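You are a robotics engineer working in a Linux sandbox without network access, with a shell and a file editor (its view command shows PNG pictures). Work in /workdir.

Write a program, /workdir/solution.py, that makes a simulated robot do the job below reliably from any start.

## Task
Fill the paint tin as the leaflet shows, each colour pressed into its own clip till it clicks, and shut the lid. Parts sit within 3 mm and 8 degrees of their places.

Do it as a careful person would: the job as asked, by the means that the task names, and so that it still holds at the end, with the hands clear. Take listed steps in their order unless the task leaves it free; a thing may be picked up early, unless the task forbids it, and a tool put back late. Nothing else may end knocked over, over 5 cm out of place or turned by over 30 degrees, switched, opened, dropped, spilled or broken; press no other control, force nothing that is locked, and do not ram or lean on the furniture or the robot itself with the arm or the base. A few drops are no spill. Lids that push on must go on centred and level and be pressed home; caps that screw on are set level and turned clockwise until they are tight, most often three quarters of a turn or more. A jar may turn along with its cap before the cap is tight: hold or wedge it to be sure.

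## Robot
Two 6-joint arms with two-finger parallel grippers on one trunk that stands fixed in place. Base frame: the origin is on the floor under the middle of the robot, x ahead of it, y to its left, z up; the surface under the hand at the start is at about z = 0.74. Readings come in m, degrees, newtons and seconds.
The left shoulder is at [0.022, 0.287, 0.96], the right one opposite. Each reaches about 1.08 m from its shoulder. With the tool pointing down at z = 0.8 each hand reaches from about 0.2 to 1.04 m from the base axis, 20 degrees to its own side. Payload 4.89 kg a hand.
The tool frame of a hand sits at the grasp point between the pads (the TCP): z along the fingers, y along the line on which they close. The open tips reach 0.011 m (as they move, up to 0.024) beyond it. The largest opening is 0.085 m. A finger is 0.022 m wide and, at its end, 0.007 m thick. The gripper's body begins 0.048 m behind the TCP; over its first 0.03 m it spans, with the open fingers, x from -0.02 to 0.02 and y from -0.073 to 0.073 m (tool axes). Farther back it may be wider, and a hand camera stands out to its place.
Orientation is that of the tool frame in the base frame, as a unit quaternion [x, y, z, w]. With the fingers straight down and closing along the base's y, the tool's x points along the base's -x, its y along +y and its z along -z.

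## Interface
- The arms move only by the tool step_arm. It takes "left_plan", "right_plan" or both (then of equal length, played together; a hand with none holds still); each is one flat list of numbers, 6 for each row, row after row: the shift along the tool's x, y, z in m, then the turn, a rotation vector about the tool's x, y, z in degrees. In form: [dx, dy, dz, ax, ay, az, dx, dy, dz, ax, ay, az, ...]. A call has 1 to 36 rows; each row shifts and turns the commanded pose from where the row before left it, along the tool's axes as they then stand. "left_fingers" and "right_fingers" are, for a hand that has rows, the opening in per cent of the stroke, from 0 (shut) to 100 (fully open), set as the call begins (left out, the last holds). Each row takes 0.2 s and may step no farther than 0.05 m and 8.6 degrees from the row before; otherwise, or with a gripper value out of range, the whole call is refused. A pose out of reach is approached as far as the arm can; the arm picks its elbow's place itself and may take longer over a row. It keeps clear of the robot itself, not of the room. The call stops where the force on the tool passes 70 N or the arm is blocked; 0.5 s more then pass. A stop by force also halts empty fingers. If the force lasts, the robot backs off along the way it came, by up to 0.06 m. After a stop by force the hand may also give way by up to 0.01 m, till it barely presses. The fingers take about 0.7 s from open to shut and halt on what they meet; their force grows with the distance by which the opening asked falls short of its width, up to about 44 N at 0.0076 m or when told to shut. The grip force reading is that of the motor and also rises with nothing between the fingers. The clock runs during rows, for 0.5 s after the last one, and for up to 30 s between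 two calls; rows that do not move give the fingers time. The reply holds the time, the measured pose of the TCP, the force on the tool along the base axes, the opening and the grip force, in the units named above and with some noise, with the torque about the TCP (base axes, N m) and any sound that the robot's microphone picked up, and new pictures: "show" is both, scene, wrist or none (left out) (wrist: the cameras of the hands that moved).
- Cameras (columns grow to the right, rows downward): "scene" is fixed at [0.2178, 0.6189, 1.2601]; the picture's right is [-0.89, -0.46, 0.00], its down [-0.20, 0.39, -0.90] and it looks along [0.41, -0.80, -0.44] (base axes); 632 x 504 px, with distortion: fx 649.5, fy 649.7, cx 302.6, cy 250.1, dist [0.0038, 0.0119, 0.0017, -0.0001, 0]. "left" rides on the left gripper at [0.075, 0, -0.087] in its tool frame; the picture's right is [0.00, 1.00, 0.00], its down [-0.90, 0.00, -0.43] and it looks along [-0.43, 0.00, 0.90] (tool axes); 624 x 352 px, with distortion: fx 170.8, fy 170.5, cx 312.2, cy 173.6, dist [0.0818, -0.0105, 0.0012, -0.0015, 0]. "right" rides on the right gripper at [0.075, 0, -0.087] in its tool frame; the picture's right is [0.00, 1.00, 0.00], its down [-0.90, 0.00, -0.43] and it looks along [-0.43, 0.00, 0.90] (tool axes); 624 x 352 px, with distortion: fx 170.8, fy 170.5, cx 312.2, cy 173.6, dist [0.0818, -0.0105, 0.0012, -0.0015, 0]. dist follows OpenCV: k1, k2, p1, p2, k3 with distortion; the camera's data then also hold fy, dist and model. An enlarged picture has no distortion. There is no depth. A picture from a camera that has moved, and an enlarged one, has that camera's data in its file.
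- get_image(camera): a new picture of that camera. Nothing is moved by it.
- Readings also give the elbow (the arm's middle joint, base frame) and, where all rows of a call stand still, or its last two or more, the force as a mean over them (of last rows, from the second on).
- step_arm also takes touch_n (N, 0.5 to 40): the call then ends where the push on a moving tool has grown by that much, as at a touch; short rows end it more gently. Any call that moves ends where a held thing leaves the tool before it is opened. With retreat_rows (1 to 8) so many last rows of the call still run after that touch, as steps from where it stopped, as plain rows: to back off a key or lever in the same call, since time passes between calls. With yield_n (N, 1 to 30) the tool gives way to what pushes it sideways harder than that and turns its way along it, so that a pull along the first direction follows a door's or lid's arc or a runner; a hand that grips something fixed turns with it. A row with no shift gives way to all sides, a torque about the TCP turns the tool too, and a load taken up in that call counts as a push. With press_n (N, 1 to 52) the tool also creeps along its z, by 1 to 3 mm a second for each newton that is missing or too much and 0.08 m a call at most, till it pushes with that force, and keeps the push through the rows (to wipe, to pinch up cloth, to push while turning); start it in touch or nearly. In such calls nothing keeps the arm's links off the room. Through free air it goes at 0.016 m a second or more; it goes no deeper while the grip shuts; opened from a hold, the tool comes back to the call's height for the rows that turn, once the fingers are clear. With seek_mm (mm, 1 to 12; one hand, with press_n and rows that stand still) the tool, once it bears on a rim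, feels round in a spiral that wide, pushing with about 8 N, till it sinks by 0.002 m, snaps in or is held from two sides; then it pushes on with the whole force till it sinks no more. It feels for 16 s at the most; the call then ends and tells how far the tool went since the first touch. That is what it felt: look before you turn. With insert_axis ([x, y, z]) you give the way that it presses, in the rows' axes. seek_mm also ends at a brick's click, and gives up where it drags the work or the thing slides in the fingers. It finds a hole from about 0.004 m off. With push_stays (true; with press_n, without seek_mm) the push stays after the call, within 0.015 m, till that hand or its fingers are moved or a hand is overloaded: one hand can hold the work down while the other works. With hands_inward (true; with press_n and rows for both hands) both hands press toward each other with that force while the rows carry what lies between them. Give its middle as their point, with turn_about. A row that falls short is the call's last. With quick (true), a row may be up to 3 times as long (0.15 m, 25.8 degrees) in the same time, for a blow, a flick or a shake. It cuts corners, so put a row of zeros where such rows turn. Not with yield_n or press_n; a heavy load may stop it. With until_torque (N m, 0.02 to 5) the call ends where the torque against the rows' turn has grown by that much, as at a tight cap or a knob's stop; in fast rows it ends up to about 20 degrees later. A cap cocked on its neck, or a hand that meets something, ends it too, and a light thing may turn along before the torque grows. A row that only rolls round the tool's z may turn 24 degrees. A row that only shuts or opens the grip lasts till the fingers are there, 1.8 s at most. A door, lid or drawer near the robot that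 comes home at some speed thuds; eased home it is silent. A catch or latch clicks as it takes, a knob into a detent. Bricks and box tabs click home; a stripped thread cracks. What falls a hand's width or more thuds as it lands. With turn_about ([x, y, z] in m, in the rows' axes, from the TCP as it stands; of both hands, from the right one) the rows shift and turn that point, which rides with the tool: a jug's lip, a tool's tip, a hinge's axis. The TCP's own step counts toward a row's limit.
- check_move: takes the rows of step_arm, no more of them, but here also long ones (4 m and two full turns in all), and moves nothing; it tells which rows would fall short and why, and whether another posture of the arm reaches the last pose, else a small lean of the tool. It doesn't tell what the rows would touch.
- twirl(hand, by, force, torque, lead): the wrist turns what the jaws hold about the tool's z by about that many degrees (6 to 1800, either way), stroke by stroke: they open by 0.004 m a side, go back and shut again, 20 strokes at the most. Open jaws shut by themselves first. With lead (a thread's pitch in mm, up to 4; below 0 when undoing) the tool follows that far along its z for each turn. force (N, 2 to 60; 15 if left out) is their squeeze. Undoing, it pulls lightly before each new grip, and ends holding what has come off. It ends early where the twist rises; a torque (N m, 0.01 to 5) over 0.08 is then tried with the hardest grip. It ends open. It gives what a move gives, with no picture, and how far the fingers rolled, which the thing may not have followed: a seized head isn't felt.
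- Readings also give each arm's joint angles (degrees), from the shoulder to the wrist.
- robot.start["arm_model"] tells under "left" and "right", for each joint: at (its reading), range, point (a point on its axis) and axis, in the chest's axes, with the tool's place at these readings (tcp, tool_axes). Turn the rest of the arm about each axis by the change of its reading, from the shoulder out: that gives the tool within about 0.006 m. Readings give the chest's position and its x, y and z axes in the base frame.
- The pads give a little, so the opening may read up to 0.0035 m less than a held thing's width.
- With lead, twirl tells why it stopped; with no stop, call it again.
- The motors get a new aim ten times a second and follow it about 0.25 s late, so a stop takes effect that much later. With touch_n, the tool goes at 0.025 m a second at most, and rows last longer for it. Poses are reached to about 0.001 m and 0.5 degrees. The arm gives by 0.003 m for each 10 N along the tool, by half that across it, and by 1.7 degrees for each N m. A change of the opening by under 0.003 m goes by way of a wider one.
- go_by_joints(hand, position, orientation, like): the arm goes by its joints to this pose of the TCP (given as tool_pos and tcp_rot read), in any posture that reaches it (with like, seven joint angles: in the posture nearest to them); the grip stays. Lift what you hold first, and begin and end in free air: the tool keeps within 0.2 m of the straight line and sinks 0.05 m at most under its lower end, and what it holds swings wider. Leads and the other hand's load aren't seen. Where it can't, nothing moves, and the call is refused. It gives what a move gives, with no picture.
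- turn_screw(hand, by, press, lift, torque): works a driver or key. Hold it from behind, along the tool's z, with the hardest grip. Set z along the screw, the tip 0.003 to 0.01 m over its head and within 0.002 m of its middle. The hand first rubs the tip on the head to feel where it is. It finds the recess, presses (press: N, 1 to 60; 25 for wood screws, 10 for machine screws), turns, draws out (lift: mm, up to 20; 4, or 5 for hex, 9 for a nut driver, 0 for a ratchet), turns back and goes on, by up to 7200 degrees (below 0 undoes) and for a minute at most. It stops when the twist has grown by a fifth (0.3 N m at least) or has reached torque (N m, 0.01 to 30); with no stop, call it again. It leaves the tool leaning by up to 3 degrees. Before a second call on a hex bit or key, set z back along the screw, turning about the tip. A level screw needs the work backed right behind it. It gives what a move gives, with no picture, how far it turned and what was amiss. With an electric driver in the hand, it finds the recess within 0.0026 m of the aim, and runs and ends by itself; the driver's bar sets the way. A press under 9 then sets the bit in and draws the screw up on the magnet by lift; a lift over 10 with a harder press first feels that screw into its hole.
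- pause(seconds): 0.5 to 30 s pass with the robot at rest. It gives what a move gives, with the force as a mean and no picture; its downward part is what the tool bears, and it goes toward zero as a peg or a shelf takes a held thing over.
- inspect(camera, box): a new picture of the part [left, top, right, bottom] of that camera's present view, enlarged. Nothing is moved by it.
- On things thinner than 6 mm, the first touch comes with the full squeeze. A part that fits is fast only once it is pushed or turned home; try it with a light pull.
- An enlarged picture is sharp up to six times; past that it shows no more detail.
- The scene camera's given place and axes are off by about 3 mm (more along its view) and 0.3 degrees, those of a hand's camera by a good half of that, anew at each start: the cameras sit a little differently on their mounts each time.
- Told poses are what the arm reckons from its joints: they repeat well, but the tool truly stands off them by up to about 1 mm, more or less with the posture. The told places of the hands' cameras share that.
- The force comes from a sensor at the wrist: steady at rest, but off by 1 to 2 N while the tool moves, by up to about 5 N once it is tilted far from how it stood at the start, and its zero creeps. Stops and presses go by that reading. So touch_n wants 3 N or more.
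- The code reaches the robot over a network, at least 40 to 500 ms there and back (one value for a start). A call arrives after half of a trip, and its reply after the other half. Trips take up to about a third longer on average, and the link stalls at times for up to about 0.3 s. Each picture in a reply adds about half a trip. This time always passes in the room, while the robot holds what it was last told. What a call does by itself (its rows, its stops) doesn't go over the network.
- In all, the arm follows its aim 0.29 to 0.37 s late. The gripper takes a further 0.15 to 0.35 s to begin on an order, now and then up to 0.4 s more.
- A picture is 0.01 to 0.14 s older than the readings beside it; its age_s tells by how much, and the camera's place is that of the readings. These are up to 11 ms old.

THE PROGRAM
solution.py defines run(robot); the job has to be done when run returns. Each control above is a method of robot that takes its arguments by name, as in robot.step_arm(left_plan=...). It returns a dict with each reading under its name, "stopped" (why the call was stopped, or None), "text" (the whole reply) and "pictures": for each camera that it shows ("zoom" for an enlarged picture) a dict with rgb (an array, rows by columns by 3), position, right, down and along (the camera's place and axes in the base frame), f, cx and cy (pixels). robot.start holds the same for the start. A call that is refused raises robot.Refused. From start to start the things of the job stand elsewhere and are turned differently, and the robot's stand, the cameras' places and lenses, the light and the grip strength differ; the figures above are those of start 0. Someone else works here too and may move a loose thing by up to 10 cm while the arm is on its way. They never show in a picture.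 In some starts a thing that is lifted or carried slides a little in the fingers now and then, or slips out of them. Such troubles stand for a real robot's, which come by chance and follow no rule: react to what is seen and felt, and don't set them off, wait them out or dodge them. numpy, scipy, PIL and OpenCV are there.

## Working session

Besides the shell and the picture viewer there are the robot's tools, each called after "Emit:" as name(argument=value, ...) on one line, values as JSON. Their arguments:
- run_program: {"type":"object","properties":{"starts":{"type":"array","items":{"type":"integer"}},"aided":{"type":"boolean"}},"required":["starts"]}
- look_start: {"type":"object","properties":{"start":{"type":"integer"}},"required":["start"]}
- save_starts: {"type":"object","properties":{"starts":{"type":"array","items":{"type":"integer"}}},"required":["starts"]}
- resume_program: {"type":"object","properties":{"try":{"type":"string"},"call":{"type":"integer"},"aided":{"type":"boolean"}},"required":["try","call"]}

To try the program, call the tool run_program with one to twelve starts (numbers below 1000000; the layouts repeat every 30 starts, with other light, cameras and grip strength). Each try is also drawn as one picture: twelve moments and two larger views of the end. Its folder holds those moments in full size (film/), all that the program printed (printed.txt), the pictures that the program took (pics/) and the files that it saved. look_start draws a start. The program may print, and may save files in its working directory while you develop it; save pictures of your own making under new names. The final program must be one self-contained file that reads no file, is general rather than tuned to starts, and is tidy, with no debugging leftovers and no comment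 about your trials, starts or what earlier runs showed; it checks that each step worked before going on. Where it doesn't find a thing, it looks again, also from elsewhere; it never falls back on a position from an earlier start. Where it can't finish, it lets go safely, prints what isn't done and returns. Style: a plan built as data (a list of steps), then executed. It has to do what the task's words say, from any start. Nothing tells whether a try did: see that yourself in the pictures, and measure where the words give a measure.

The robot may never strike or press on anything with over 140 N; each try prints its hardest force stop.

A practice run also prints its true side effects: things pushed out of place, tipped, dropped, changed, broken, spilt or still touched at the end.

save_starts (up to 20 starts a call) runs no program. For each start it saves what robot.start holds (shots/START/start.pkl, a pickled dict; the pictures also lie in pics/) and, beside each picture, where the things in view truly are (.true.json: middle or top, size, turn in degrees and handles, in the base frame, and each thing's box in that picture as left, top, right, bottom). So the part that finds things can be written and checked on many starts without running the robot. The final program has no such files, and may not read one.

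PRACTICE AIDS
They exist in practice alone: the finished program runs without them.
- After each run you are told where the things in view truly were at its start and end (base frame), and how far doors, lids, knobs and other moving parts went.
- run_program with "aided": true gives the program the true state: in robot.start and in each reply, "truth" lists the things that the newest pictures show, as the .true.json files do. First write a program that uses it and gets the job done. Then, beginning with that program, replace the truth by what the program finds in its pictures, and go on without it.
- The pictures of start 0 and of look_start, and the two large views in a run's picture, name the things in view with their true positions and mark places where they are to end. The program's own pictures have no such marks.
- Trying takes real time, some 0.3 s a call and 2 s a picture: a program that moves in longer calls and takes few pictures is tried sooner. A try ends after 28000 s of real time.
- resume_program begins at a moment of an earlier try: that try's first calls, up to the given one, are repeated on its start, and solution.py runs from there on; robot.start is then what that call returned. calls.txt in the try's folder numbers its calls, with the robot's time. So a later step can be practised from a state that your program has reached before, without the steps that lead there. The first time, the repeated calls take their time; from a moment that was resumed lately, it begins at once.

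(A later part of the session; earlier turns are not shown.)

```bash
cd /workdir; cat build.sh; cat dev/t7.out; ps aux | grep python | head; wc -l src/*.py; cat src/a_geometry.py
```

```text
#!/bin/bash
cd /workdir
cat src/[a-z]_*.py > final.py
if [ "$1" = final ]; then cp final.py solution.py; else cat final.py dev/log.py "$@" > solution.py; fi
python -c "import solution"
agent     3666  0.0  0.0   7696  3220 ?        S    12:42   0:00 timeout 1500 python t7.py 1
agent     3699  0.0  0.0   4320  2644 ?        S    12:49   0:00 grep python
  377 src/a_geometry.py
   91 src/b_fallen.py
  244 src/c_things.py
  243 src/d_hands.py
  236 src/e_bench.py
  467 src/f_job.py
 1658 total
"""Fill the travel paint tin as its leaflet shows and shut the lid.

Lengths are in mm and angles in degrees, except in what goes to or comes from the robot.
Poses are 4x4 matrices. The tin's frame lies on the table under the middle of its tray,
with x toward the pockets of pad and dipper, and y toward the hinge.
"""
import heapq
from collections import Counter
from contextlib import suppress
from copy import copy
from dataclasses import dataclass, replace
from functools import cache
from itertools import combinations, product

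import cv2
import numpy as np
from scipy import ndimage
from scipy.optimize import least_squares
from scipy.spatial.transform import Rotation

# ---------------------------------------------------------------- poses

UP = np.array([0.0, 0.0, 1.0])


def pose(x=0.0, y=0.0, z=0.0, yaw=0.0):
    c, s = np.cos(np.radians(yaw)), np.sin(np.radians(yaw))
    return np.array([[c, -s, 0, x], [s, c, 0, y], [0, 0, 1, z], [0, 0, 0, 1]])


def tilt(about_x=0.0, about_y=0.0):
    return twist([0, 0, 0, about_x, about_y, 0])


def twist(values):
    """The pose of a shift and a rotation vector."""
    result = np.eye(4)
    result[:3, :3] = Rotation.from_rotvec(values[3:6], degrees=True).as_matrix()
    result[:3, 3] = values[:3]
    return result


def untwist(frame):
    return np.r_[frame[:3, 3], Rotation.from_matrix(frame[:3, :3]).as_rotvec(degrees=True)]


def inverse(frame):
    return np.linalg.inv(frame)


def apply(frame, points):
    return np.asarray(points, float) @ frame[:3, :3].T + frame[:3, 3]


def yaw_of(frame):
    return np.degrees(np.arctan2(-frame[0, 1], frame[1, 1]))


def lean_of(frame):
    return np.degrees(np.arccos(np.clip(abs(frame[2, 2]), 0, 1)))


def raised(frame, height):
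    return pose(z=height) @ frame


def apart(first, second):
    return np.linalg.norm(first[:2, 3] - second[:2, 3])


def wrap(angle, period=360.0):
    return (angle + period / 2) % period - period / 2


def grid(xs, ys, z):
    """Points at one height, with x along the columns and y along the rows."""
    x, y = np.meshgrid(xs, ys)
    return np.stack([x, y, np.full(x.shape, z)], -1).astype(float)


# ---------------------------------------------------------------- boxes: (middle pose, half sizes)


def box_distances(boxes, points):
    nearest = np.full(points.shape[:-1], np.inf)
    for frame, half in boxes:
        beyond = abs((points - frame[:3, 3]) @ frame[:3, :3]) - half
        distance = np.linalg.norm(np.maximum(beyond, 0), axis=-1) + np.minimum(beyond.max(-1), 0)
        nearest = np.minimum(nearest, distance)
    return nearest


def hidden_from(eye, boxes, points):
    hidden = np.zeros(points.shape[:-1], bool)
    for frame, half in boxes:
        start = (eye - frame[:3, 3]) @ frame[:3, :3]
        ray = (points - eye) @ frame[:3, :3] + 1e-9
        first, second = (-start - half) / ray, (half - start) / ray
        enter, leave = np.minimum(first, second).max(-1), np.maximum(first, second).min(-1)
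        hidden |= (enter < leave) & (enter < 1) & (leave > 0)
    return hidden


# ---------------------------------------------------------------- pictures


class View:
    """A picture with its camera; mount is the camera's true pose in its told frame."""

    def __init__(self, picture, mount=None):
        self.rgb = picture['rgb'].astype(np.float32)
        self.focal = np.array([picture['f'], picture.get('fy', picture['f'])])
        self.middle = np.array([picture['cx'], picture['cy']])
        self.dist = picture.get('dist')
        self.size = np.array(self.rgb.shape[1::-1])
        axes = np.column_stack([picture['right'], picture['down'], picture['along']])
        self.told = np.eye(4)
        self.told[:3, :3] = Rotation.from_matrix(axes).as_matrix()
        self.told[:3, 3] = 1000 * np.asarray(picture['position'])
        self.frame = self.told if mount is None else self.told @ mount

    def project(self, points, frame=None):
        local = apply(inverse(self.frame if frame is None else frame), points)
        depth = np.maximum(local[..., 2], 1e-3)
        x, y = np.clip(local[..., 0] / depth, -2.2, 2.2), np.clip(local[..., 1] / depth, -1.5, 1.5)
        if self.dist is not None:
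            k1, k2, p1, p2, k3 = self.dist
            r = x * x + y * y
            gain = 1 + r * (k1 + r * (k2 + r * k3))
            x, y = (x * gain + 2 * p1 * x * y + p2 * (r + 2 * x * x),
                    y * gain + p1 * (r + 2 * y * y) + 2 * p2 * x * y)
        return np.stack([x, y], -1) * self.focal + self.middle

    def contains(self, points):
        pixels = self.project(points)
        return ((pixels > 1) & (pixels < self.size - 2)).all(-1)

    def sample(self, points):
        """Colours at a grid of points in the room."""
        pixels = self.project(points).astype(np.float32).reshape(len(points), -1, 2)
        colours = cv2.remap(self.rgb, pixels[..., 0], pixels[..., 1], cv2.INTER_CUBIC,
                            borderMode=cv2.BORDER_REPLICATE)
        return colours.reshape(points.shape)

    def tinted(self, tint):
        """The same view, its brightness replaced by a function of the colour."""
        view = copy(self)
        view.rgb = np.dstack([np.clip(60 + 50 * tint(cv2.GaussianBlur(self.rgb, (0, 0), 1)), 0, 255)] * 3)
        return view

    def pixel_size(self, point):
        return apply(inverse(self.frame), point)[2] / self.focal[0]

    def footprint(self, z):
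        """Where the corners of an enlarged picture lie on a level plane."""
        corners = (np.array([[0, 0], [0, 1], [1, 0], [1, 1]]) * self.size - self.middle) / self.focal
        rays = np.c_[corners, np.ones(4)] @ self.frame[:3, :3].T
        return self.frame[:2, 3] + rays[:, :2] * (self.frame[2, 3] - z) / np.maximum(-rays[:, 2:], 0.7)

    def hides(self, boxes, points):
        return hidden_from(self.frame[:3, 3], boxes, points)


# ---------------------------------------------------------------- fitting outlines
# An outline has one row for each point on an edge: x, y, z, the level normal's x and y, when the
# edge counts, the radius with which it is rounded, and how the picture changes along the normal.

ALWAYS, TOP, FOOT = 0, 1, -1  # a wall's top counts where the wall is hidden, its foot where it shows
EITHER, BRIGHTER, DARKER = 0, 1, -1


def rectangle(x, y, z, half_x, half_y, side=1, counts=TOP, rounding=0.0, change=EITHER, spacing=5.0):
    rows = []
    for sign in (-1, 1):
        for t in np.linspace(-1, 1, int(2 * half_y / spacing) + 1) * (half_y - 2.3):
            rows.append([x + sign * half_x, y + t, z, side * sign, 0, counts, rounding, change])
        for t in np.linspace(-1, 1, int(2 * half_x / spacing) + 1) * (half_x - 2.3):
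            rows.append([x + t, y + sign * half_y, z, 0, side * sign, counts, rounding, change])
    return np.array(rows, float)


def circle(x, y, z, radius, side=1, counts=TOP):
    angles = np.linspace(0, 2 * np.pi, 32, endpoint=False)
    return np.array([[x + radius * c, y + radius * s, z, side * c, side * s, counts, 0, EITHER]
                     for c, s in zip(np.cos(angles), np.sin(angles))], float)


def edge_profiles(view, frame, outline, reach):
    """Offsets along the normals, and there each outline point's step in colour; over 1, it is no grain."""
    points, normals = apply(frame, outline[:, :3]), outline[:, 3:5] @ frame[:3, :2].T
    step = view.pixel_size(points.mean(0)) / 3
    count = int(reach / step) + 4
    offsets = np.arange(-count, count + 1) * step
    sideways = np.cross(frame[:3, 2], normals)[:, None, None] * np.linspace(-1.2, 1.2, 7)[:, None]
    colours = view.sample(points[:, None, None] + normals[:, None, None] * offsets[:, None, None] + sideways).mean(2)
    slopes = 3 * ndimage.gaussian_filter1d(colours, 2.0, axis=1, order=1, mode='nearest')
    slopes *= slopes * outline[:, 7, None, None] >= 0
    grain = 1.8 + colours.mean((1, 2))[:, None] / 70
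    return offsets, np.linalg.norm(slopes, axis=2) / grain


def in_sight(view, frame, outline, boxes):
    """The rows of an outline that show in a view, rounded edges moved out to their contour."""
    to_eye = apply(inverse(frame), view.frame[:3, 3]) - outline[:, :3]
    slant = np.arctan2((to_eye[:, :2] * outline[:, 3:5]).sum(1), to_eye[:, 2])[:, None]
    bulge = outline[:, 6:7] * np.c_[outline[:, 3:5] * np.cos(slant), -np.sin(slant)]
    outline = np.c_[outline[:, :3] + bulge, outline[:, 3:]][slant[:, 0] * outline[:, 5] <= 0]
    points = apply(frame, outline[:, :3])
    return outline[view.contains(points) & ~view.hides(boxes, points)]


def search_outline(view, frame, outline, reach, turn, boxes=()):
    """The shift and turn in the outline's plane that lay it best on the picture's edges."""
    outline = in_sight(view, frame, outline, boxes)
    if len(outline) < 8:
        return frame
    radius = np.linalg.norm(outline[:, :2], axis=1).max()
    step = max(view.pixel_size(frame[:3, 3]), 0.25)
    offsets, strength = edge_profiles(view, frame, outline, 1.5 * reach + radius * np.radians(turn))
    strength = np.sqrt(ndimage.gaussian_filter1d(strength, 0.5 * step / (offsets[1] - offsets[0]), axis=1))
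    line = np.arange(-int(reach / step), int(reach / step) + 1) * step
    shifts = np.stack(np.meshgrid(line, line), -1).reshape(-1, 2)
    lever = outline[:, 0] * outline[:, 4] - outline[:, 1] * outline[:, 3]
    along, rows, found = shifts @ outline[:, 3:5].T, np.arange(len(outline)), []
    for yaw in np.linspace(-turn, turn, 2 * int(radius * np.radians(turn) / step / 1.5) + 1):
        index = np.rint((along + lever * np.radians(yaw) - offsets[0]) / (offsets[1] - offsets[0]))
        score = strength[rows, np.clip(index.astype(int), 0, len(offsets) - 1)].sum(1)
        found.append((score.max(), *shifts[score.argmax()], yaw))
    _, x, y, yaw = max(found)
    return frame @ pose(x, y, 0, yaw)


@dataclass
class Match:
    """Points of an outline, paired with the edges found for them in a view."""
    view: View
    frame: np.ndarray
    points: np.ndarray
    pixels: np.ndarray
    normals: np.ndarray
    strengths: np.ndarray
    sought: int

    def errors(self, frame, camera=None):
        return ((self.view.project(apply(frame, self.points), camera) - self.pixels) * self.normals).sum(1)

    def share(self, within=0.3):
        """The part of the outline in sight that has an edge within so many mm."""
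        limit = max(0.7, within / self.view.pixel_size(self.frame[:3, 3]))
        return np.sum(abs(self.errors(self.frame)) < limit) / max(self.sought, 3)


def match_outline(view, frame, outline, reach, boxes):
    outline = in_sight(view, frame, outline, boxes)
    if not len(outline):
        return Match(view, frame, np.zeros((0, 3)), np.zeros((0, 2)), np.zeros((0, 2)), np.zeros(0), 0)
    offsets, strength = edge_profiles(view, frame, outline, reach)
    peaks = (strength * (strength == ndimage.maximum_filter1d(strength, 3, axis=1)))[:, 2:-2]
    enough = np.where(outline[:, 7] == EITHER, np.inf, np.maximum(0.3 * peaks.max(1), 2))
    peak = np.minimum(peaks, enough[:, None]).argmax(1) + 2  # of a known change, the innermost clear one
    before, top, after = (strength[np.arange(len(peak)), peak + k] for k in (-1, 0, 1))
    good = (top > 1) & (top >= before) & (top >= after)
    fraction = 0.5 * (after - before) / np.maximum(2 * top - before - after, 1e-6)
    offset = offsets[peak] + np.clip(fraction, -1, 1) * (offsets[1] - offsets[0])
    normals = np.c_[outline[:, 3:5], np.zeros(len(outline))]
    edge = outline[:, :3] + normals * offset[:, None]
    pixels = view.project(apply(frame, edge))
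    run = view.project(apply(frame, edge + np.cross([0, 0, 1], normals))) - pixels
    across = np.c_[run[:, 1], -run[:, 0]] / np.maximum(np.linalg.norm(run, axis=1), 1e-9)[:, None]
    return Match(view, frame, outline[good, :3], pixels[good], across[good], top[good], len(outline))


FLAT, LEVEL, FREE = (0, 1, 5), (0, 1, 2, 5), (0, 1, 2, 3, 4, 5)


def fit_outline(view, frame, outline, free, boxes=(), reaches=(0.55, 0.45, 0.35)):
    """Refine those of a pose's six freedoms that are named in free."""
    def moved(values):
        change = np.zeros(6)
        change[list(free)] = values
        return frame @ twist(change)

    for reach in reaches:
        match = match_outline(view, frame, outline, reach, boxes)
        if len(match.points) < 8:
            break
        solved = least_squares(lambda v: np.r_[match.errors(moved(v)), 0.1 * v], np.zeros(len(free)),
                               loss='soft_l1', f_scale=0.25, max_nfev=20)
        frame = match.frame = moved(solved.x)
    return match


# ---------------------------------------------------------------- spotting things


@dataclass
class Pattern:
    """A thing's look from above: pairs of patches (x, y, width, length), the first richer in a tint."""
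    height: float
    tint: object
    pairs: list
    step: float
    yaws: range
    least: float


def balance(*weights):
    return lambda rgb: np.log(np.maximum(rgb, 0) + 8) @ np.float32(weights)


def yellowness(rgb):
    return np.log(np.maximum(rgb @ np.float32([1, 1, -2]), 0) + 30)


def strips(half_x, half_y, offsets, width, trim):
    """A pair of strips along each side of a rectangle, at two offsets outward."""
    return ([[(sign * (half_x + out), 0, width, 2 * (half_y - trim)) for out in offsets] for sign in (-1, 1)]
            + [[(0, sign * (half_y + out), 2 * (half_x - trim), width) for out in offsets] for sign in (-1, 1)])


def weakest_contrast(image, pattern):
    means = {}

    def patch(x, y, *size):
        if size not in means:
            counts = [int(length / pattern.step) | 1 for length in size]
            means[size] = cv2.sepFilter2D(image, -1, *(np.full(count, 1 / count) for count in counts))
        return np.roll(means[size], (-round(y / pattern.step), -round(x / pattern.step)), (0, 1))

    weakest = np.full_like(image, np.inf)
    for rich, poor in pattern.pairs:
        np.minimum(weakest, patch(*rich) - patch(*poor), out=weakest)
    return weakest


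def spot(view, pattern, level, boxes):
    """Rough poses, the likeliest first, of what looks like the pattern and stands at that level."""
    corners = view.footprint(level + pattern.height)
    middle = (corners.max(0) + corners.min(0)) / 2
    count = int(np.linalg.norm(corners - middle, axis=1).max() / pattern.step)
    line = np.arange(-count, count + 1) * pattern.step
    points = grid(middle[0] + line, middle[1] + line, level + pattern.height)
    shown = view.contains(points)
    shown[shown] = ~view.hides(boxes, points[shown])
    tint = np.where(shown, pattern.tint(view.sample(points)), np.nan).astype(np.float32)
    found, poses = [], []
    for yaw in pattern.yaws:
        turn = cv2.getRotationMatrix2D((count, count), yaw, 1)
        score = weakest_contrast(cv2.warpAffine(tint, turn, tint.shape, borderValue=np.nan), pattern)
        score = np.fmax(score, 0)
        peaks = np.argwhere((score > pattern.least) & (score == cv2.dilate(score, np.ones((7, 7)))))
        found += [(score[row, column], yaw, line[column], line[row]) for row, column in peaks]
    for _, yaw, x, y in sorted(found, reverse=True):
        frame = pose(*middle, level, yaw) @ pose(x, y)
        if all(apart(frame, other) > 17 for other in poses):
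            poses.append(frame)
    return poses


def straight_border(views, frame, boxes):
    """The first line across a frame's x where the wood gives way to something greyer.

    Gives its x, places along it, and for each: 1 where it shows, -1 where not, 0 where hidden.
    """
    xs, ys = np.arange(0, 400, 2), np.arange(-560, 560, 4)
    points = apply(frame, grid(xs, ys, 0))
    jump = np.full((len(ys), len(xs) - 4), np.nan)
    for view in views:
        grey = np.where(view.contains(points) & ~view.hides(boxes, points),
                        cv2.blur(balance(-1, 0, 1)(view.sample(points)), (1, 3)), np.nan)
        jump = np.fmax(jump, grey[:, 4:] - grey[:, :-4])
    votes = np.sign(np.nan_to_num(jump - 0.2))
    lengths = 4 * ndimage.binary_opening(votes > 0, np.ones((10, 1)))[abs(ys) < 330].sum(0)
    if lengths.max() < 80:
        return None
    first = np.argmax(lengths >= 80)
    return xs[first] + 7, ys, votes[:, first:first + 7].max(1)
```

```bash
cd /workdir; cat src/b_fallen.py src/c_things.py
```

```text
# ---------------------------------------------------------------- finding a thing that lies any way up


@dataclass
class Solid:
    """A thing's look from all sides, about its middle."""
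    edges: np.ndarray  # for each sample: point, direction, and the normals of the faces that meet there
    radii: np.ndarray  # where not zero, the sample is the contour of a cylinder about that line
    marks: np.ndarray  # for each: two points and their face's normal
    evidence: object  # from the colours at a mark's points: how much they speak for this way round
    least: float  # the score from which it counts as found
    tint: object = None
    other_way: tuple = (-1, 1, -1)  # the half turn that leaves its shape alike


def box_edges(half):
    rows = []
    for axis, first, second, share in product(range(3), (-1, 1), (-1, 1), (-0.75, 0, 0.75)):
        along, one, other = np.roll(np.eye(3), -axis, 0) * [[1], [first], [second]]
        rows.append([(share * along + one + other) * half, along, one, other])
    return np.array(rows), np.zeros(len(rows))


def cylinder_edges(axis, radius, half_length, around, lengthwise):
    along, one, other = np.roll(np.eye(3), -axis, 0)
    outward = [np.cos(a) * one + np.sin(a) * other for a in np.arange(around) * 2 * np.pi / around]
    rims = [[radius * out + half_length * end, np.cross(along, out), out, end]
            for out in outward for end in (along, -along)]
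    sides = [[share * half_length * along, along, one, -one] for share in np.linspace(-0.85, 0.85, lengthwise)]
    return np.array(rims + 2 * sides), np.repeat([0, radius, -radius], [len(rims), lengthwise, lengthwise])


def edge_field(view, blur):
    """For each pixel, how clear an edge is there, with twice its normal's angle as the phase."""
    smooth = cv2.GaussianBlur(view.rgb, (0, 0), 0.8)
    slopes = (cv2.Scharr(smooth, -1, 1, 0) + 1j * cv2.Scharr(smooth, -1, 0, 1)) / 32
    field = (slopes ** 2).sum(2) / (1.8 + smooth.mean(2) / 70) ** 2
    field *= abs(field) ** 0.1 / (abs(field) + 3)
    field = ndimage.gaussian_filter(field, blur)
    return np.pad(field / (abs(field) + 0.5) * 1.5, 1)


def edge_score(view, field, solid, turns, places):
    """For many poses at once, how well the solid's edges lie on those of a picture."""
    to_camera = view.frame[:3, :3].T
    local = np.einsum('nij,kfj->fink', np.float32(to_camera @ turns), np.float32(solid.edges), optimize=True)
    points, along = local[0] + np.float32(to_camera @ (places - view.frame[:3, 3]).T)[:, :, None], local[1]
    shown = np.minimum((points * local[2]).sum(0), (points * local[3]).sum(0)) <= 0
    across = np.cross(points, along, axis=0)
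    length = np.linalg.norm(across, axis=0) + 1e-6
    points += across * (np.float32(solid.radii) / length)
    column, row = (np.clip(points[k] / points[2] * view.focal[k] + view.middle[k] + 1.5, 0, view.size[k] + 1)
                   for k in (0, 1))
    normal = across[0] - 1j * across[1]
    agreement = (field[row.astype(int), column.astype(int)] * (normal / (abs(normal) + 1e-6)) ** 2).real
    weights = shown * length
    return (agreement * weights).sum(1) / weights.sum(1)


def mark_score(view, solid, frame):
    to_eye = view.frame[:3, 3] - frame[:3, 3]
    facing = solid.marks[:, 2] @ frame[:3, :3].T @ to_eye / np.linalg.norm(to_eye)
    colours = view.sample(apply(frame, solid.marks[:, :2]))
    return np.mean(np.clip(2 * facing - 0.3, 0, 1) * solid.evidence(colours[:, 0], colours[:, 1]))


def improve_guesses(views, solid, turns, places, possible, stages):
    """Vary many guesses at random, keeping ever fewer; gives the best pose and its score."""
    random = np.random.default_rng(0)
    views = [view.tinted(solid.tint) if solid.tint else view for view in views]
    for blur, kept, rounds in stages:
        fields = [edge_field(view, blur / view.pixel_size(places[0])) for view in views]

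        def scored(some_turns, some_places):
            return np.mean([edge_score(*pair, solid, some_turns, some_places) for pair in zip(views, fields)], 0)

        scores = np.concatenate([scored(turns[k:k + 1000], places[k:k + 1000]) for k in range(0, len(turns), 1000)])
        best = np.argsort(-scores)[:kept]
        turns, places, scores = turns[best], places[best], scores[best]
        for _ in range(rounds):
            steps = random.normal(size=(2, len(best), 3)) * random.uniform(0.1, 1.4, (2, len(best), 1)) * blur
            new_turns = Rotation.from_rotvec(steps[0] / abs(solid.edges[:, 0]).max()).as_matrix() @ turns
            new_places = places + steps[1] * [0.6, 0.6, 1.4]
            new_scores = scored(new_turns, new_places)
            better = (new_scores > scores) & possible(new_turns, new_places)
            turns[better], places[better], scores[better] = new_turns[better], new_places[better], new_scores[better]
    frame = pose(*places[scores.argmax()])
    frame[:3, :3] = turns[scores.argmax()]
    return frame, scores.max()


# ---------------------------------------------------------------- the things

TABLE = 740.0
FLOOR = 5.5  # of the tray, over the table
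POCKET_DEPTH = 3.5
LID_OPEN = 112.0
LID_LENGTH = 117.5
SHUT_HEIGHT = 24.0
HINGE = pose(0, 59.5, 10.5)
LEAFLET_WIDTH = 428

BRUSH_HOLDERS = (-79, -50, 20, 49)
CLIPS = [(-74 + 22.4 * column, y) for y in (33, -33) for column in range(6)]
COLOURS = {  # in the order of the clips; a block's face against its white rim
    'yellow': (0.92, 0.78, 0.22), 'orange': (0.97, 0.52, 0.22), 'red': (0.77, 0.23, 0.22),
    'pink': (0.95, 0.56, 0.69), 'purple': (0.47, 0.31, 0.59), 'blue': (0.24, 0.33, 0.70),
    'teal': (0.30, 0.65, 0.65), 'green': (0.28, 0.55, 0.25), 'tan': (0.87, 0.73, 0.55),
    'brown': (0.43, 0.29, 0.22), 'grey': (0.60, 0.61, 0.62), 'black': (0.26, 0.26, 0.27),
}


@dataclass(eq=False)
class Kind:
    """A kind of thing, in a frame on its underside with the axes that it has in the tin."""
    half: tuple
    pattern: Pattern
    outline: np.ndarray
    solid: Solid = None
    axle: int = None  # the axis about which it is round
    rough: np.ndarray = None  # more edges, to tell a fit from its look-alikes in the search
    edge_tint: object = None
    middle_x: float = 0.0
    turns: tuple = (0, 180)  # those that leave it the same
    grip_yaws: tuple = (0, 90, 180, 270)
    grip_point: tuple = (0, 0, 7)  # of the finger tips
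    lowest: float = -2.5  # the height over its seat to which it is lowered
    seat_lean: float = 10.0  # how far the hand may lean when it seats the part
    levels: tuple = (0.0,)  # at which it may lie over the table

    def box(self, frame):
        return frame @ pose(self.middle_x, 0, self.half[2]), np.array(self.half)

    def corners(self, frame, margin):
        middle, half = self.box(frame)
        return apply(middle, np.array(list(product((-1, 1), repeat=3))) * (half + [margin, margin, 0]))


def pocket_outline(z, counts):
    return np.vstack([*(rectangle(x, y, z, 9.8, 15.3, -1, counts, spacing=7) for x, y in CLIPS),
                      *(rectangle(-18, y, z, 69, 18.1, 1, counts, spacing=7) for y in (33, -33)),
                      rectangle(72, 30, z, 14, 18, -1, counts), rectangle(72, 30, z, 17, 21, 1, counts),
                      circle(72, -30, z, 14.6, -1, counts), rectangle(72, -30, z, 18, 18, 1, counts)])


def brush_outline():
    """About the middle of the red handle, with ferrule and hair toward +x."""
    xs = np.r_[np.arange(-41, 43, 4), np.arange(47, 72, 2)]
    radii = np.interp(xs, [44.4, 60.5, 65, 76], [4.25, 2.9, 3.25, 0.6])
    sides = [[x, 0, 4.5, 0, side, ALWAYS, radius, EITHER] for x, radius in zip(xs, radii) for side in (-1, 1)]
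    ends = [[x, y, z, np.sign(x), 0, counts, rounding, BRIGHTER] for y in np.linspace(-1, 1, 6)
            for x, z, counts, rounding in ((44.4, 8.6, ALWAYS, 0), (-43, 7.7, TOP, 1))]
    return np.array(sides + ends, float)


def block_solid():
    """A white pan with a coloured band around it and the paint, darker than its rim, on top."""
    edges, marks = list(box_edges([9.4, 14.9, 5.85])[0]), []
    for (x, y), share in product(((1, 0), (-1, 0), (0, 1), (0, -1)), (-0.6, 0.6)):
        out, along = np.array([x, y, 0]), np.array([-y, x, 0])
        side = (out + share * along) * [9.5, 15, 0]
        top = side + 5.9 * UP
        edges += [[side + z * UP, along, out, out] for z in (-2.7, 3.7)] + [[top - 1.05 * out, along, UP, UP]]
        marks.append([top - 0.6 * out, top - 3 * out, UP])
    return Solid(np.array(edges), np.zeros(len(edges)), np.array(marks),
                 lambda rim, paint: np.tanh(4 * (WHITENESS(rim) - WHITENESS(paint))) - 0.3, 0.7)


def dipper_solid():
    """Its mouth is shaded unevenly, its underside plain."""
    ring = circle(0, 0, 7.5, 9)[:, :3]
    marks = [[point, other, UP] for point, other in zip(ring, np.roll(ring, 11, 0))]
    return Solid(*cylinder_edges(2, 13.8, 7.3, 16, 2), np.array(marks),
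                 lambda one, other: np.tanh(4 * abs(WHITENESS(one) - WHITENESS(other))) - 0.3, 0.65)


def brush_solid():
    """The red handle; the ferrule is yellower than what lies behind the other end."""
    marks = [[[x, 0, 0], [-x, 0, 0], UP] for x in range(48, 59, 2)]
    return Solid(*cylinder_edges(0, 4.25, 44, 6, 10), np.array(marks),
                 lambda ferrule, ground: SPONGE_TINT(ferrule) - SPONGE_TINT(ground), 0.55, REDNESS, (-1, -1, 1))


WHITENESS, REDNESS, SPONGE_TINT = balance(0, 0.3, 0.7), balance(1, -1, 0), balance(0, 1, -1)
TIN = Kind((94, 58, 5), Pattern(10, balance(0, 0, 1), strips(91, 55, (-4, 4), 8, 5), 2.0, range(0, 180, 3), 0.08),
           pocket_outline(FLOOR + POCKET_DEPTH, TOP), turns=(0,),
           rough=np.vstack([pocket_outline(FLOOR + POCKET_DEPTH, ALWAYS), pocket_outline(FLOOR, FOOT),
                            rectangle(0, 0, 10, 94, 58, spacing=3),
                            rectangle(0, 0, 10, 91, 55, side=-1, change=BRIGHTER, spacing=3)]))
BLOCK = Kind((9.5, 15, 5.85),
             Pattern(11.8, WHITENESS, strips(8.9, 14.4, (0, -2.4), 0, 2) + strips(8.9, 14.4, (0, 2.4), 0, 2),
                     0.8, range(0, 180, 6), 0.07),
             rectangle(0, 0, 11.8, 8.45, 13.95, counts=ALWAYS, change=BRIGHTER, spacing=1.5), block_solid())
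PAD = Kind((13, 17, 7), Pattern(13.5, yellowness, strips(12.5, 16.5, (-2, 2), 2, 3), 1.0, range(0, 180, 6), 0.12),
           np.vstack([rectangle(0, 0, z, 11.4, 15.4, counts=counts, rounding=1.5, change=DARKER, spacing=2)
                      for z, counts in ((12.5, TOP), (1.5, FOOT))]),
           Solid(*box_edges([12.6, 16.6, 6.6]), np.array([[UP] * 3]), lambda *_: np.ones(1), 0.45, SPONGE_TINT),
           edge_tint=SPONGE_TINT)
DIPPER = Kind((14, 14, 7.5), Pattern(12, balance(-1, 0, 1), strips(14, 14, (-4, 8), 4, 7), 1.5, range(0, 90, 45), 0.08),
              np.vstack([circle(0, 0, 15, radius, counts=ALWAYS) for radius in (12.8, 14)]), dipper_solid(), 2,
              turns=tuple(range(0, 360, 30)), grip_yaws=tuple(range(0, 360, 30)))
BRUSH = Kind((60, 4.5, 4.5),
             Pattern(4.5, REDNESS,
                     [[(x, 0, 20, 5), (x, y, 20, 3)] for x in (-33, -11, 11, 33) for y in (-9, 9)]
                     + [[(39 * end, 0, 10, 5), (50 * end, 0, 10, 5)] for end in (-1, 1)], 1.5, range(0, 180, 3), 0.12),
             brush_outline(), brush_solid(), 0, middle_x=16, turns=(0,), grip_yaws=(0, 180),
             grip_point=(10, 0, 2.5), lowest=2.8, seat_lean=20.0, levels=(9.9, 0.0))


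@dataclass(eq=False)
class Part:
    name: str
    kind: Kind
    seat: np.ndarray  # in the tin's frame
    frame: np.ndarray = None  # where it lies loose, if that is known
    last_seen: np.ndarray = None
    seated: bool = False
    grasp: object = None  # by which it was seated
    misses: tuple = ()  # the poses of the tool in which taking it has failed

    @property
    def tumbled(self):
        """Whether it has to be stood on the table before it can be taken to its seat."""
        return self.kind is not BRUSH and (self.frame[2, 2] < 0.9999 or abs(self.frame[2, 3] - TABLE) > 0.1)

    def lose(self, near):
        self.frame, self.seated, self.last_seen = None, False, near[:3, 3]


def list_parts():
    parts = [Part(name, BLOCK, pose(x, y, FLOOR)) for name, (x, y) in zip(COLOURS, CLIPS)]
    parts += [Part('dipper', DIPPER, pose(72, -30, FLOOR)), Part('pad', PAD, pose(72, 30, FLOOR)),
              Part('brush', BRUSH, pose(-31, 0, FLOOR + 1.8))]
    return {part.name: part for part in parts}


def lid_frame(tin, angle):
    """Under the middle of the lid, with the tin's axes when the lid is shut."""
    return tin @ HINGE @ tilt(-angle) @ pose(y=-HINGE[1, 3])


@dataclass
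class Sighting:
    frame: np.ndarray
    shares: list  # of the edges across x, and across y, that were found where they belong
    clarity: float

    @property
    def good(self):
        return min(self.shares) > 0.55


def measure(view, kind, guess, boxes, reach=5.0, turn=8.0, free=FLAT):
    """Fit a thing's outline near a guess of its pose."""
    if kind is DIPPER:
        turn, free = 0, free[:-1]
    if kind.edge_tint:
        view = view.tinted(kind.edge_tint)
    rough = kind.outline if kind.rough is None else kind.rough
    guess = search_outline(view, guess, rough, reach, turn, boxes)
    guess = search_outline(view, guess, rough, min(reach, 4), turn / 3, boxes)
    frame = fit_outline(view, guess, kind.outline, free, boxes).frame
    across = [kind.outline[abs(kind.outline[:, column]) > 0.7] for column in (3, 4)]
    matches = [match_outline(view, frame, edges, 0.6, boxes) for edges in across]
    clarity = sum(np.minimum(match.strengths, 4).sum() for match in matches) / (1 + sum(m.sought for m in matches))
    return Sighting(frame, [match.share(0.45) for match in matches], clarity)


def measure_either_way(view, kind, guess, boxes, reach=6.0):
    """The same, for a guess that may be the wrong way round."""
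    ways = (0,) if 180 in kind.turns else (0, 180)
    sightings = [measure(view, kind, guess @ pose(yaw=way), boxes, reach) for way in ways]
    return max(sightings, key=lambda sighting: sighting.clarity)


def fallen_guesses(kind, centre, radius, boxes, count=250000):
    """Random turns of a part, mostly nearly on a face, and places of its middle where it rests on the boxes."""
    random = np.random.default_rng(0)
    faces = Rotation.from_rotvec([[0, 0, 0], [0, 0, 0], [0, 90, 0], [90, 0, 0]], degrees=True)
    faces = faces[random.integers(1 if kind is BRUSH else 4, size=count)]
    leans = random.normal(size=(count, 3)) * random.choice([0, 2, 7], (count, 1)) / max(kind.half)
    turns = Rotation.from_rotvec(np.outer(random.uniform(0, 2 * np.pi, count), UP)) * Rotation.from_rotvec(leans) * faces
    turns, places = turns.as_matrix(), centre + random.uniform(-radius, radius, (count, 3))
    line = np.arange(-radius - 80, radius + 81)
    cells = grid(centre[0] + line, centre[1] + line, TABLE)
    heights = np.max([z * (box_distances(boxes, cells + z * UP) < 0) for z in range(26)], axis=0)
    points = places[:, None] * [1, 1, 0] + kind.solid.edges[:36:2, 0] @ turns.transpose(0, 2, 1)
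    column, row = np.rint(points[..., :2] - cells[0, 0, :2]).astype(int).transpose(2, 0, 1)
    places[:, 2] = (TABLE + heights[row, column] - points[..., 2]).max(1) + random.uniform(-3, 1, count)
    return turns, places


def locate_fallen(views, kind, centre, radius, ground, neighbours):
    """The pose of a part that lies any way up near a centre, and how clearly it shows."""
    def possible(turns, places):
        lowest = places[:, 2] + (turns[:, 2] @ solid.edges[:, 0].T).min(1)
        return (lowest > TABLE - 1.5) & (lowest < TABLE + 23) & (box_distances(neighbours, places) > kind.half[2] - 2)

    solid, found = kind.solid, []
    turns, places = fallen_guesses(kind, centre, radius, ground + neighbours)
    kept = possible(turns, places)
    rough, _ = improve_guesses(views, solid, turns[kept], places[kept], possible,
                               [(1.6, 3000, 25), (1.0, 500, 60), (0.6, 100, 80)])
    for way in ((1, 1, 1), solid.other_way):
        turns, places = np.tile(rough[:3, :3] * way, (20, 1, 1)), np.tile(rough[:3, 3], (20, 1))
        middle, score = improve_guesses(views, solid, turns, places, possible, [(0.6, 20, 60), (0.3, 10, 100)])
        if kind.axle is not None:
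            spins = [middle @ twist(np.r_[0, 0, 0, angle * np.eye(3)[kind.axle]]) for angle in range(0, 360, 2)]
            middle = max(spins, key=lambda spun: spun[2, 2 - kind.axle])
        evidence = np.mean([mark_score(view, solid, middle) for view in views])
        found.append((score + 0.5 * evidence, middle @ pose(z=-kind.half[2]), score))
    return max(found, key=lambda entry: entry[0])[1:]


def settled(kind, frame):
    """A roughly measured pose, made exact if it is that of a part standing on the table."""
    flat = frame[2, 2] > 0 and lean_of(frame) < 110 / max(kind.half) and abs(frame[2, 3] - TABLE) < 2.5
    return pose(*apply(frame, kind.half[2] * UP)[:2], TABLE, yaw_of(frame)) if flat else frame


def face_colour(view, frame, boxes):
    """A block's colour against the rim beside it, so that light and shade cancel."""
    normals = np.pad(BLOCK.outline[:, 3:5], ((0, 0), (0, 1)))
    face, rim = (apply(frame, BLOCK.outline[:, :3] + out * normals) for out in (-1.8, 0.5))
    shown = ~view.hides(boxes, rim)
    return np.median((view.sample(face) / np.maximum(view.sample(rim), 1))[shown], axis=0)


def colour_name(colour):
    """The nearest of the leaflet's colours; brightness counts for less, since glare adds to it."""
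    differences = colour - np.array(list(COLOURS.values()))
    differences -= 0.6 * differences.mean(1, keepdims=True)
    return list(COLOURS)[np.linalg.norm(differences, axis=1).argmin()]
```

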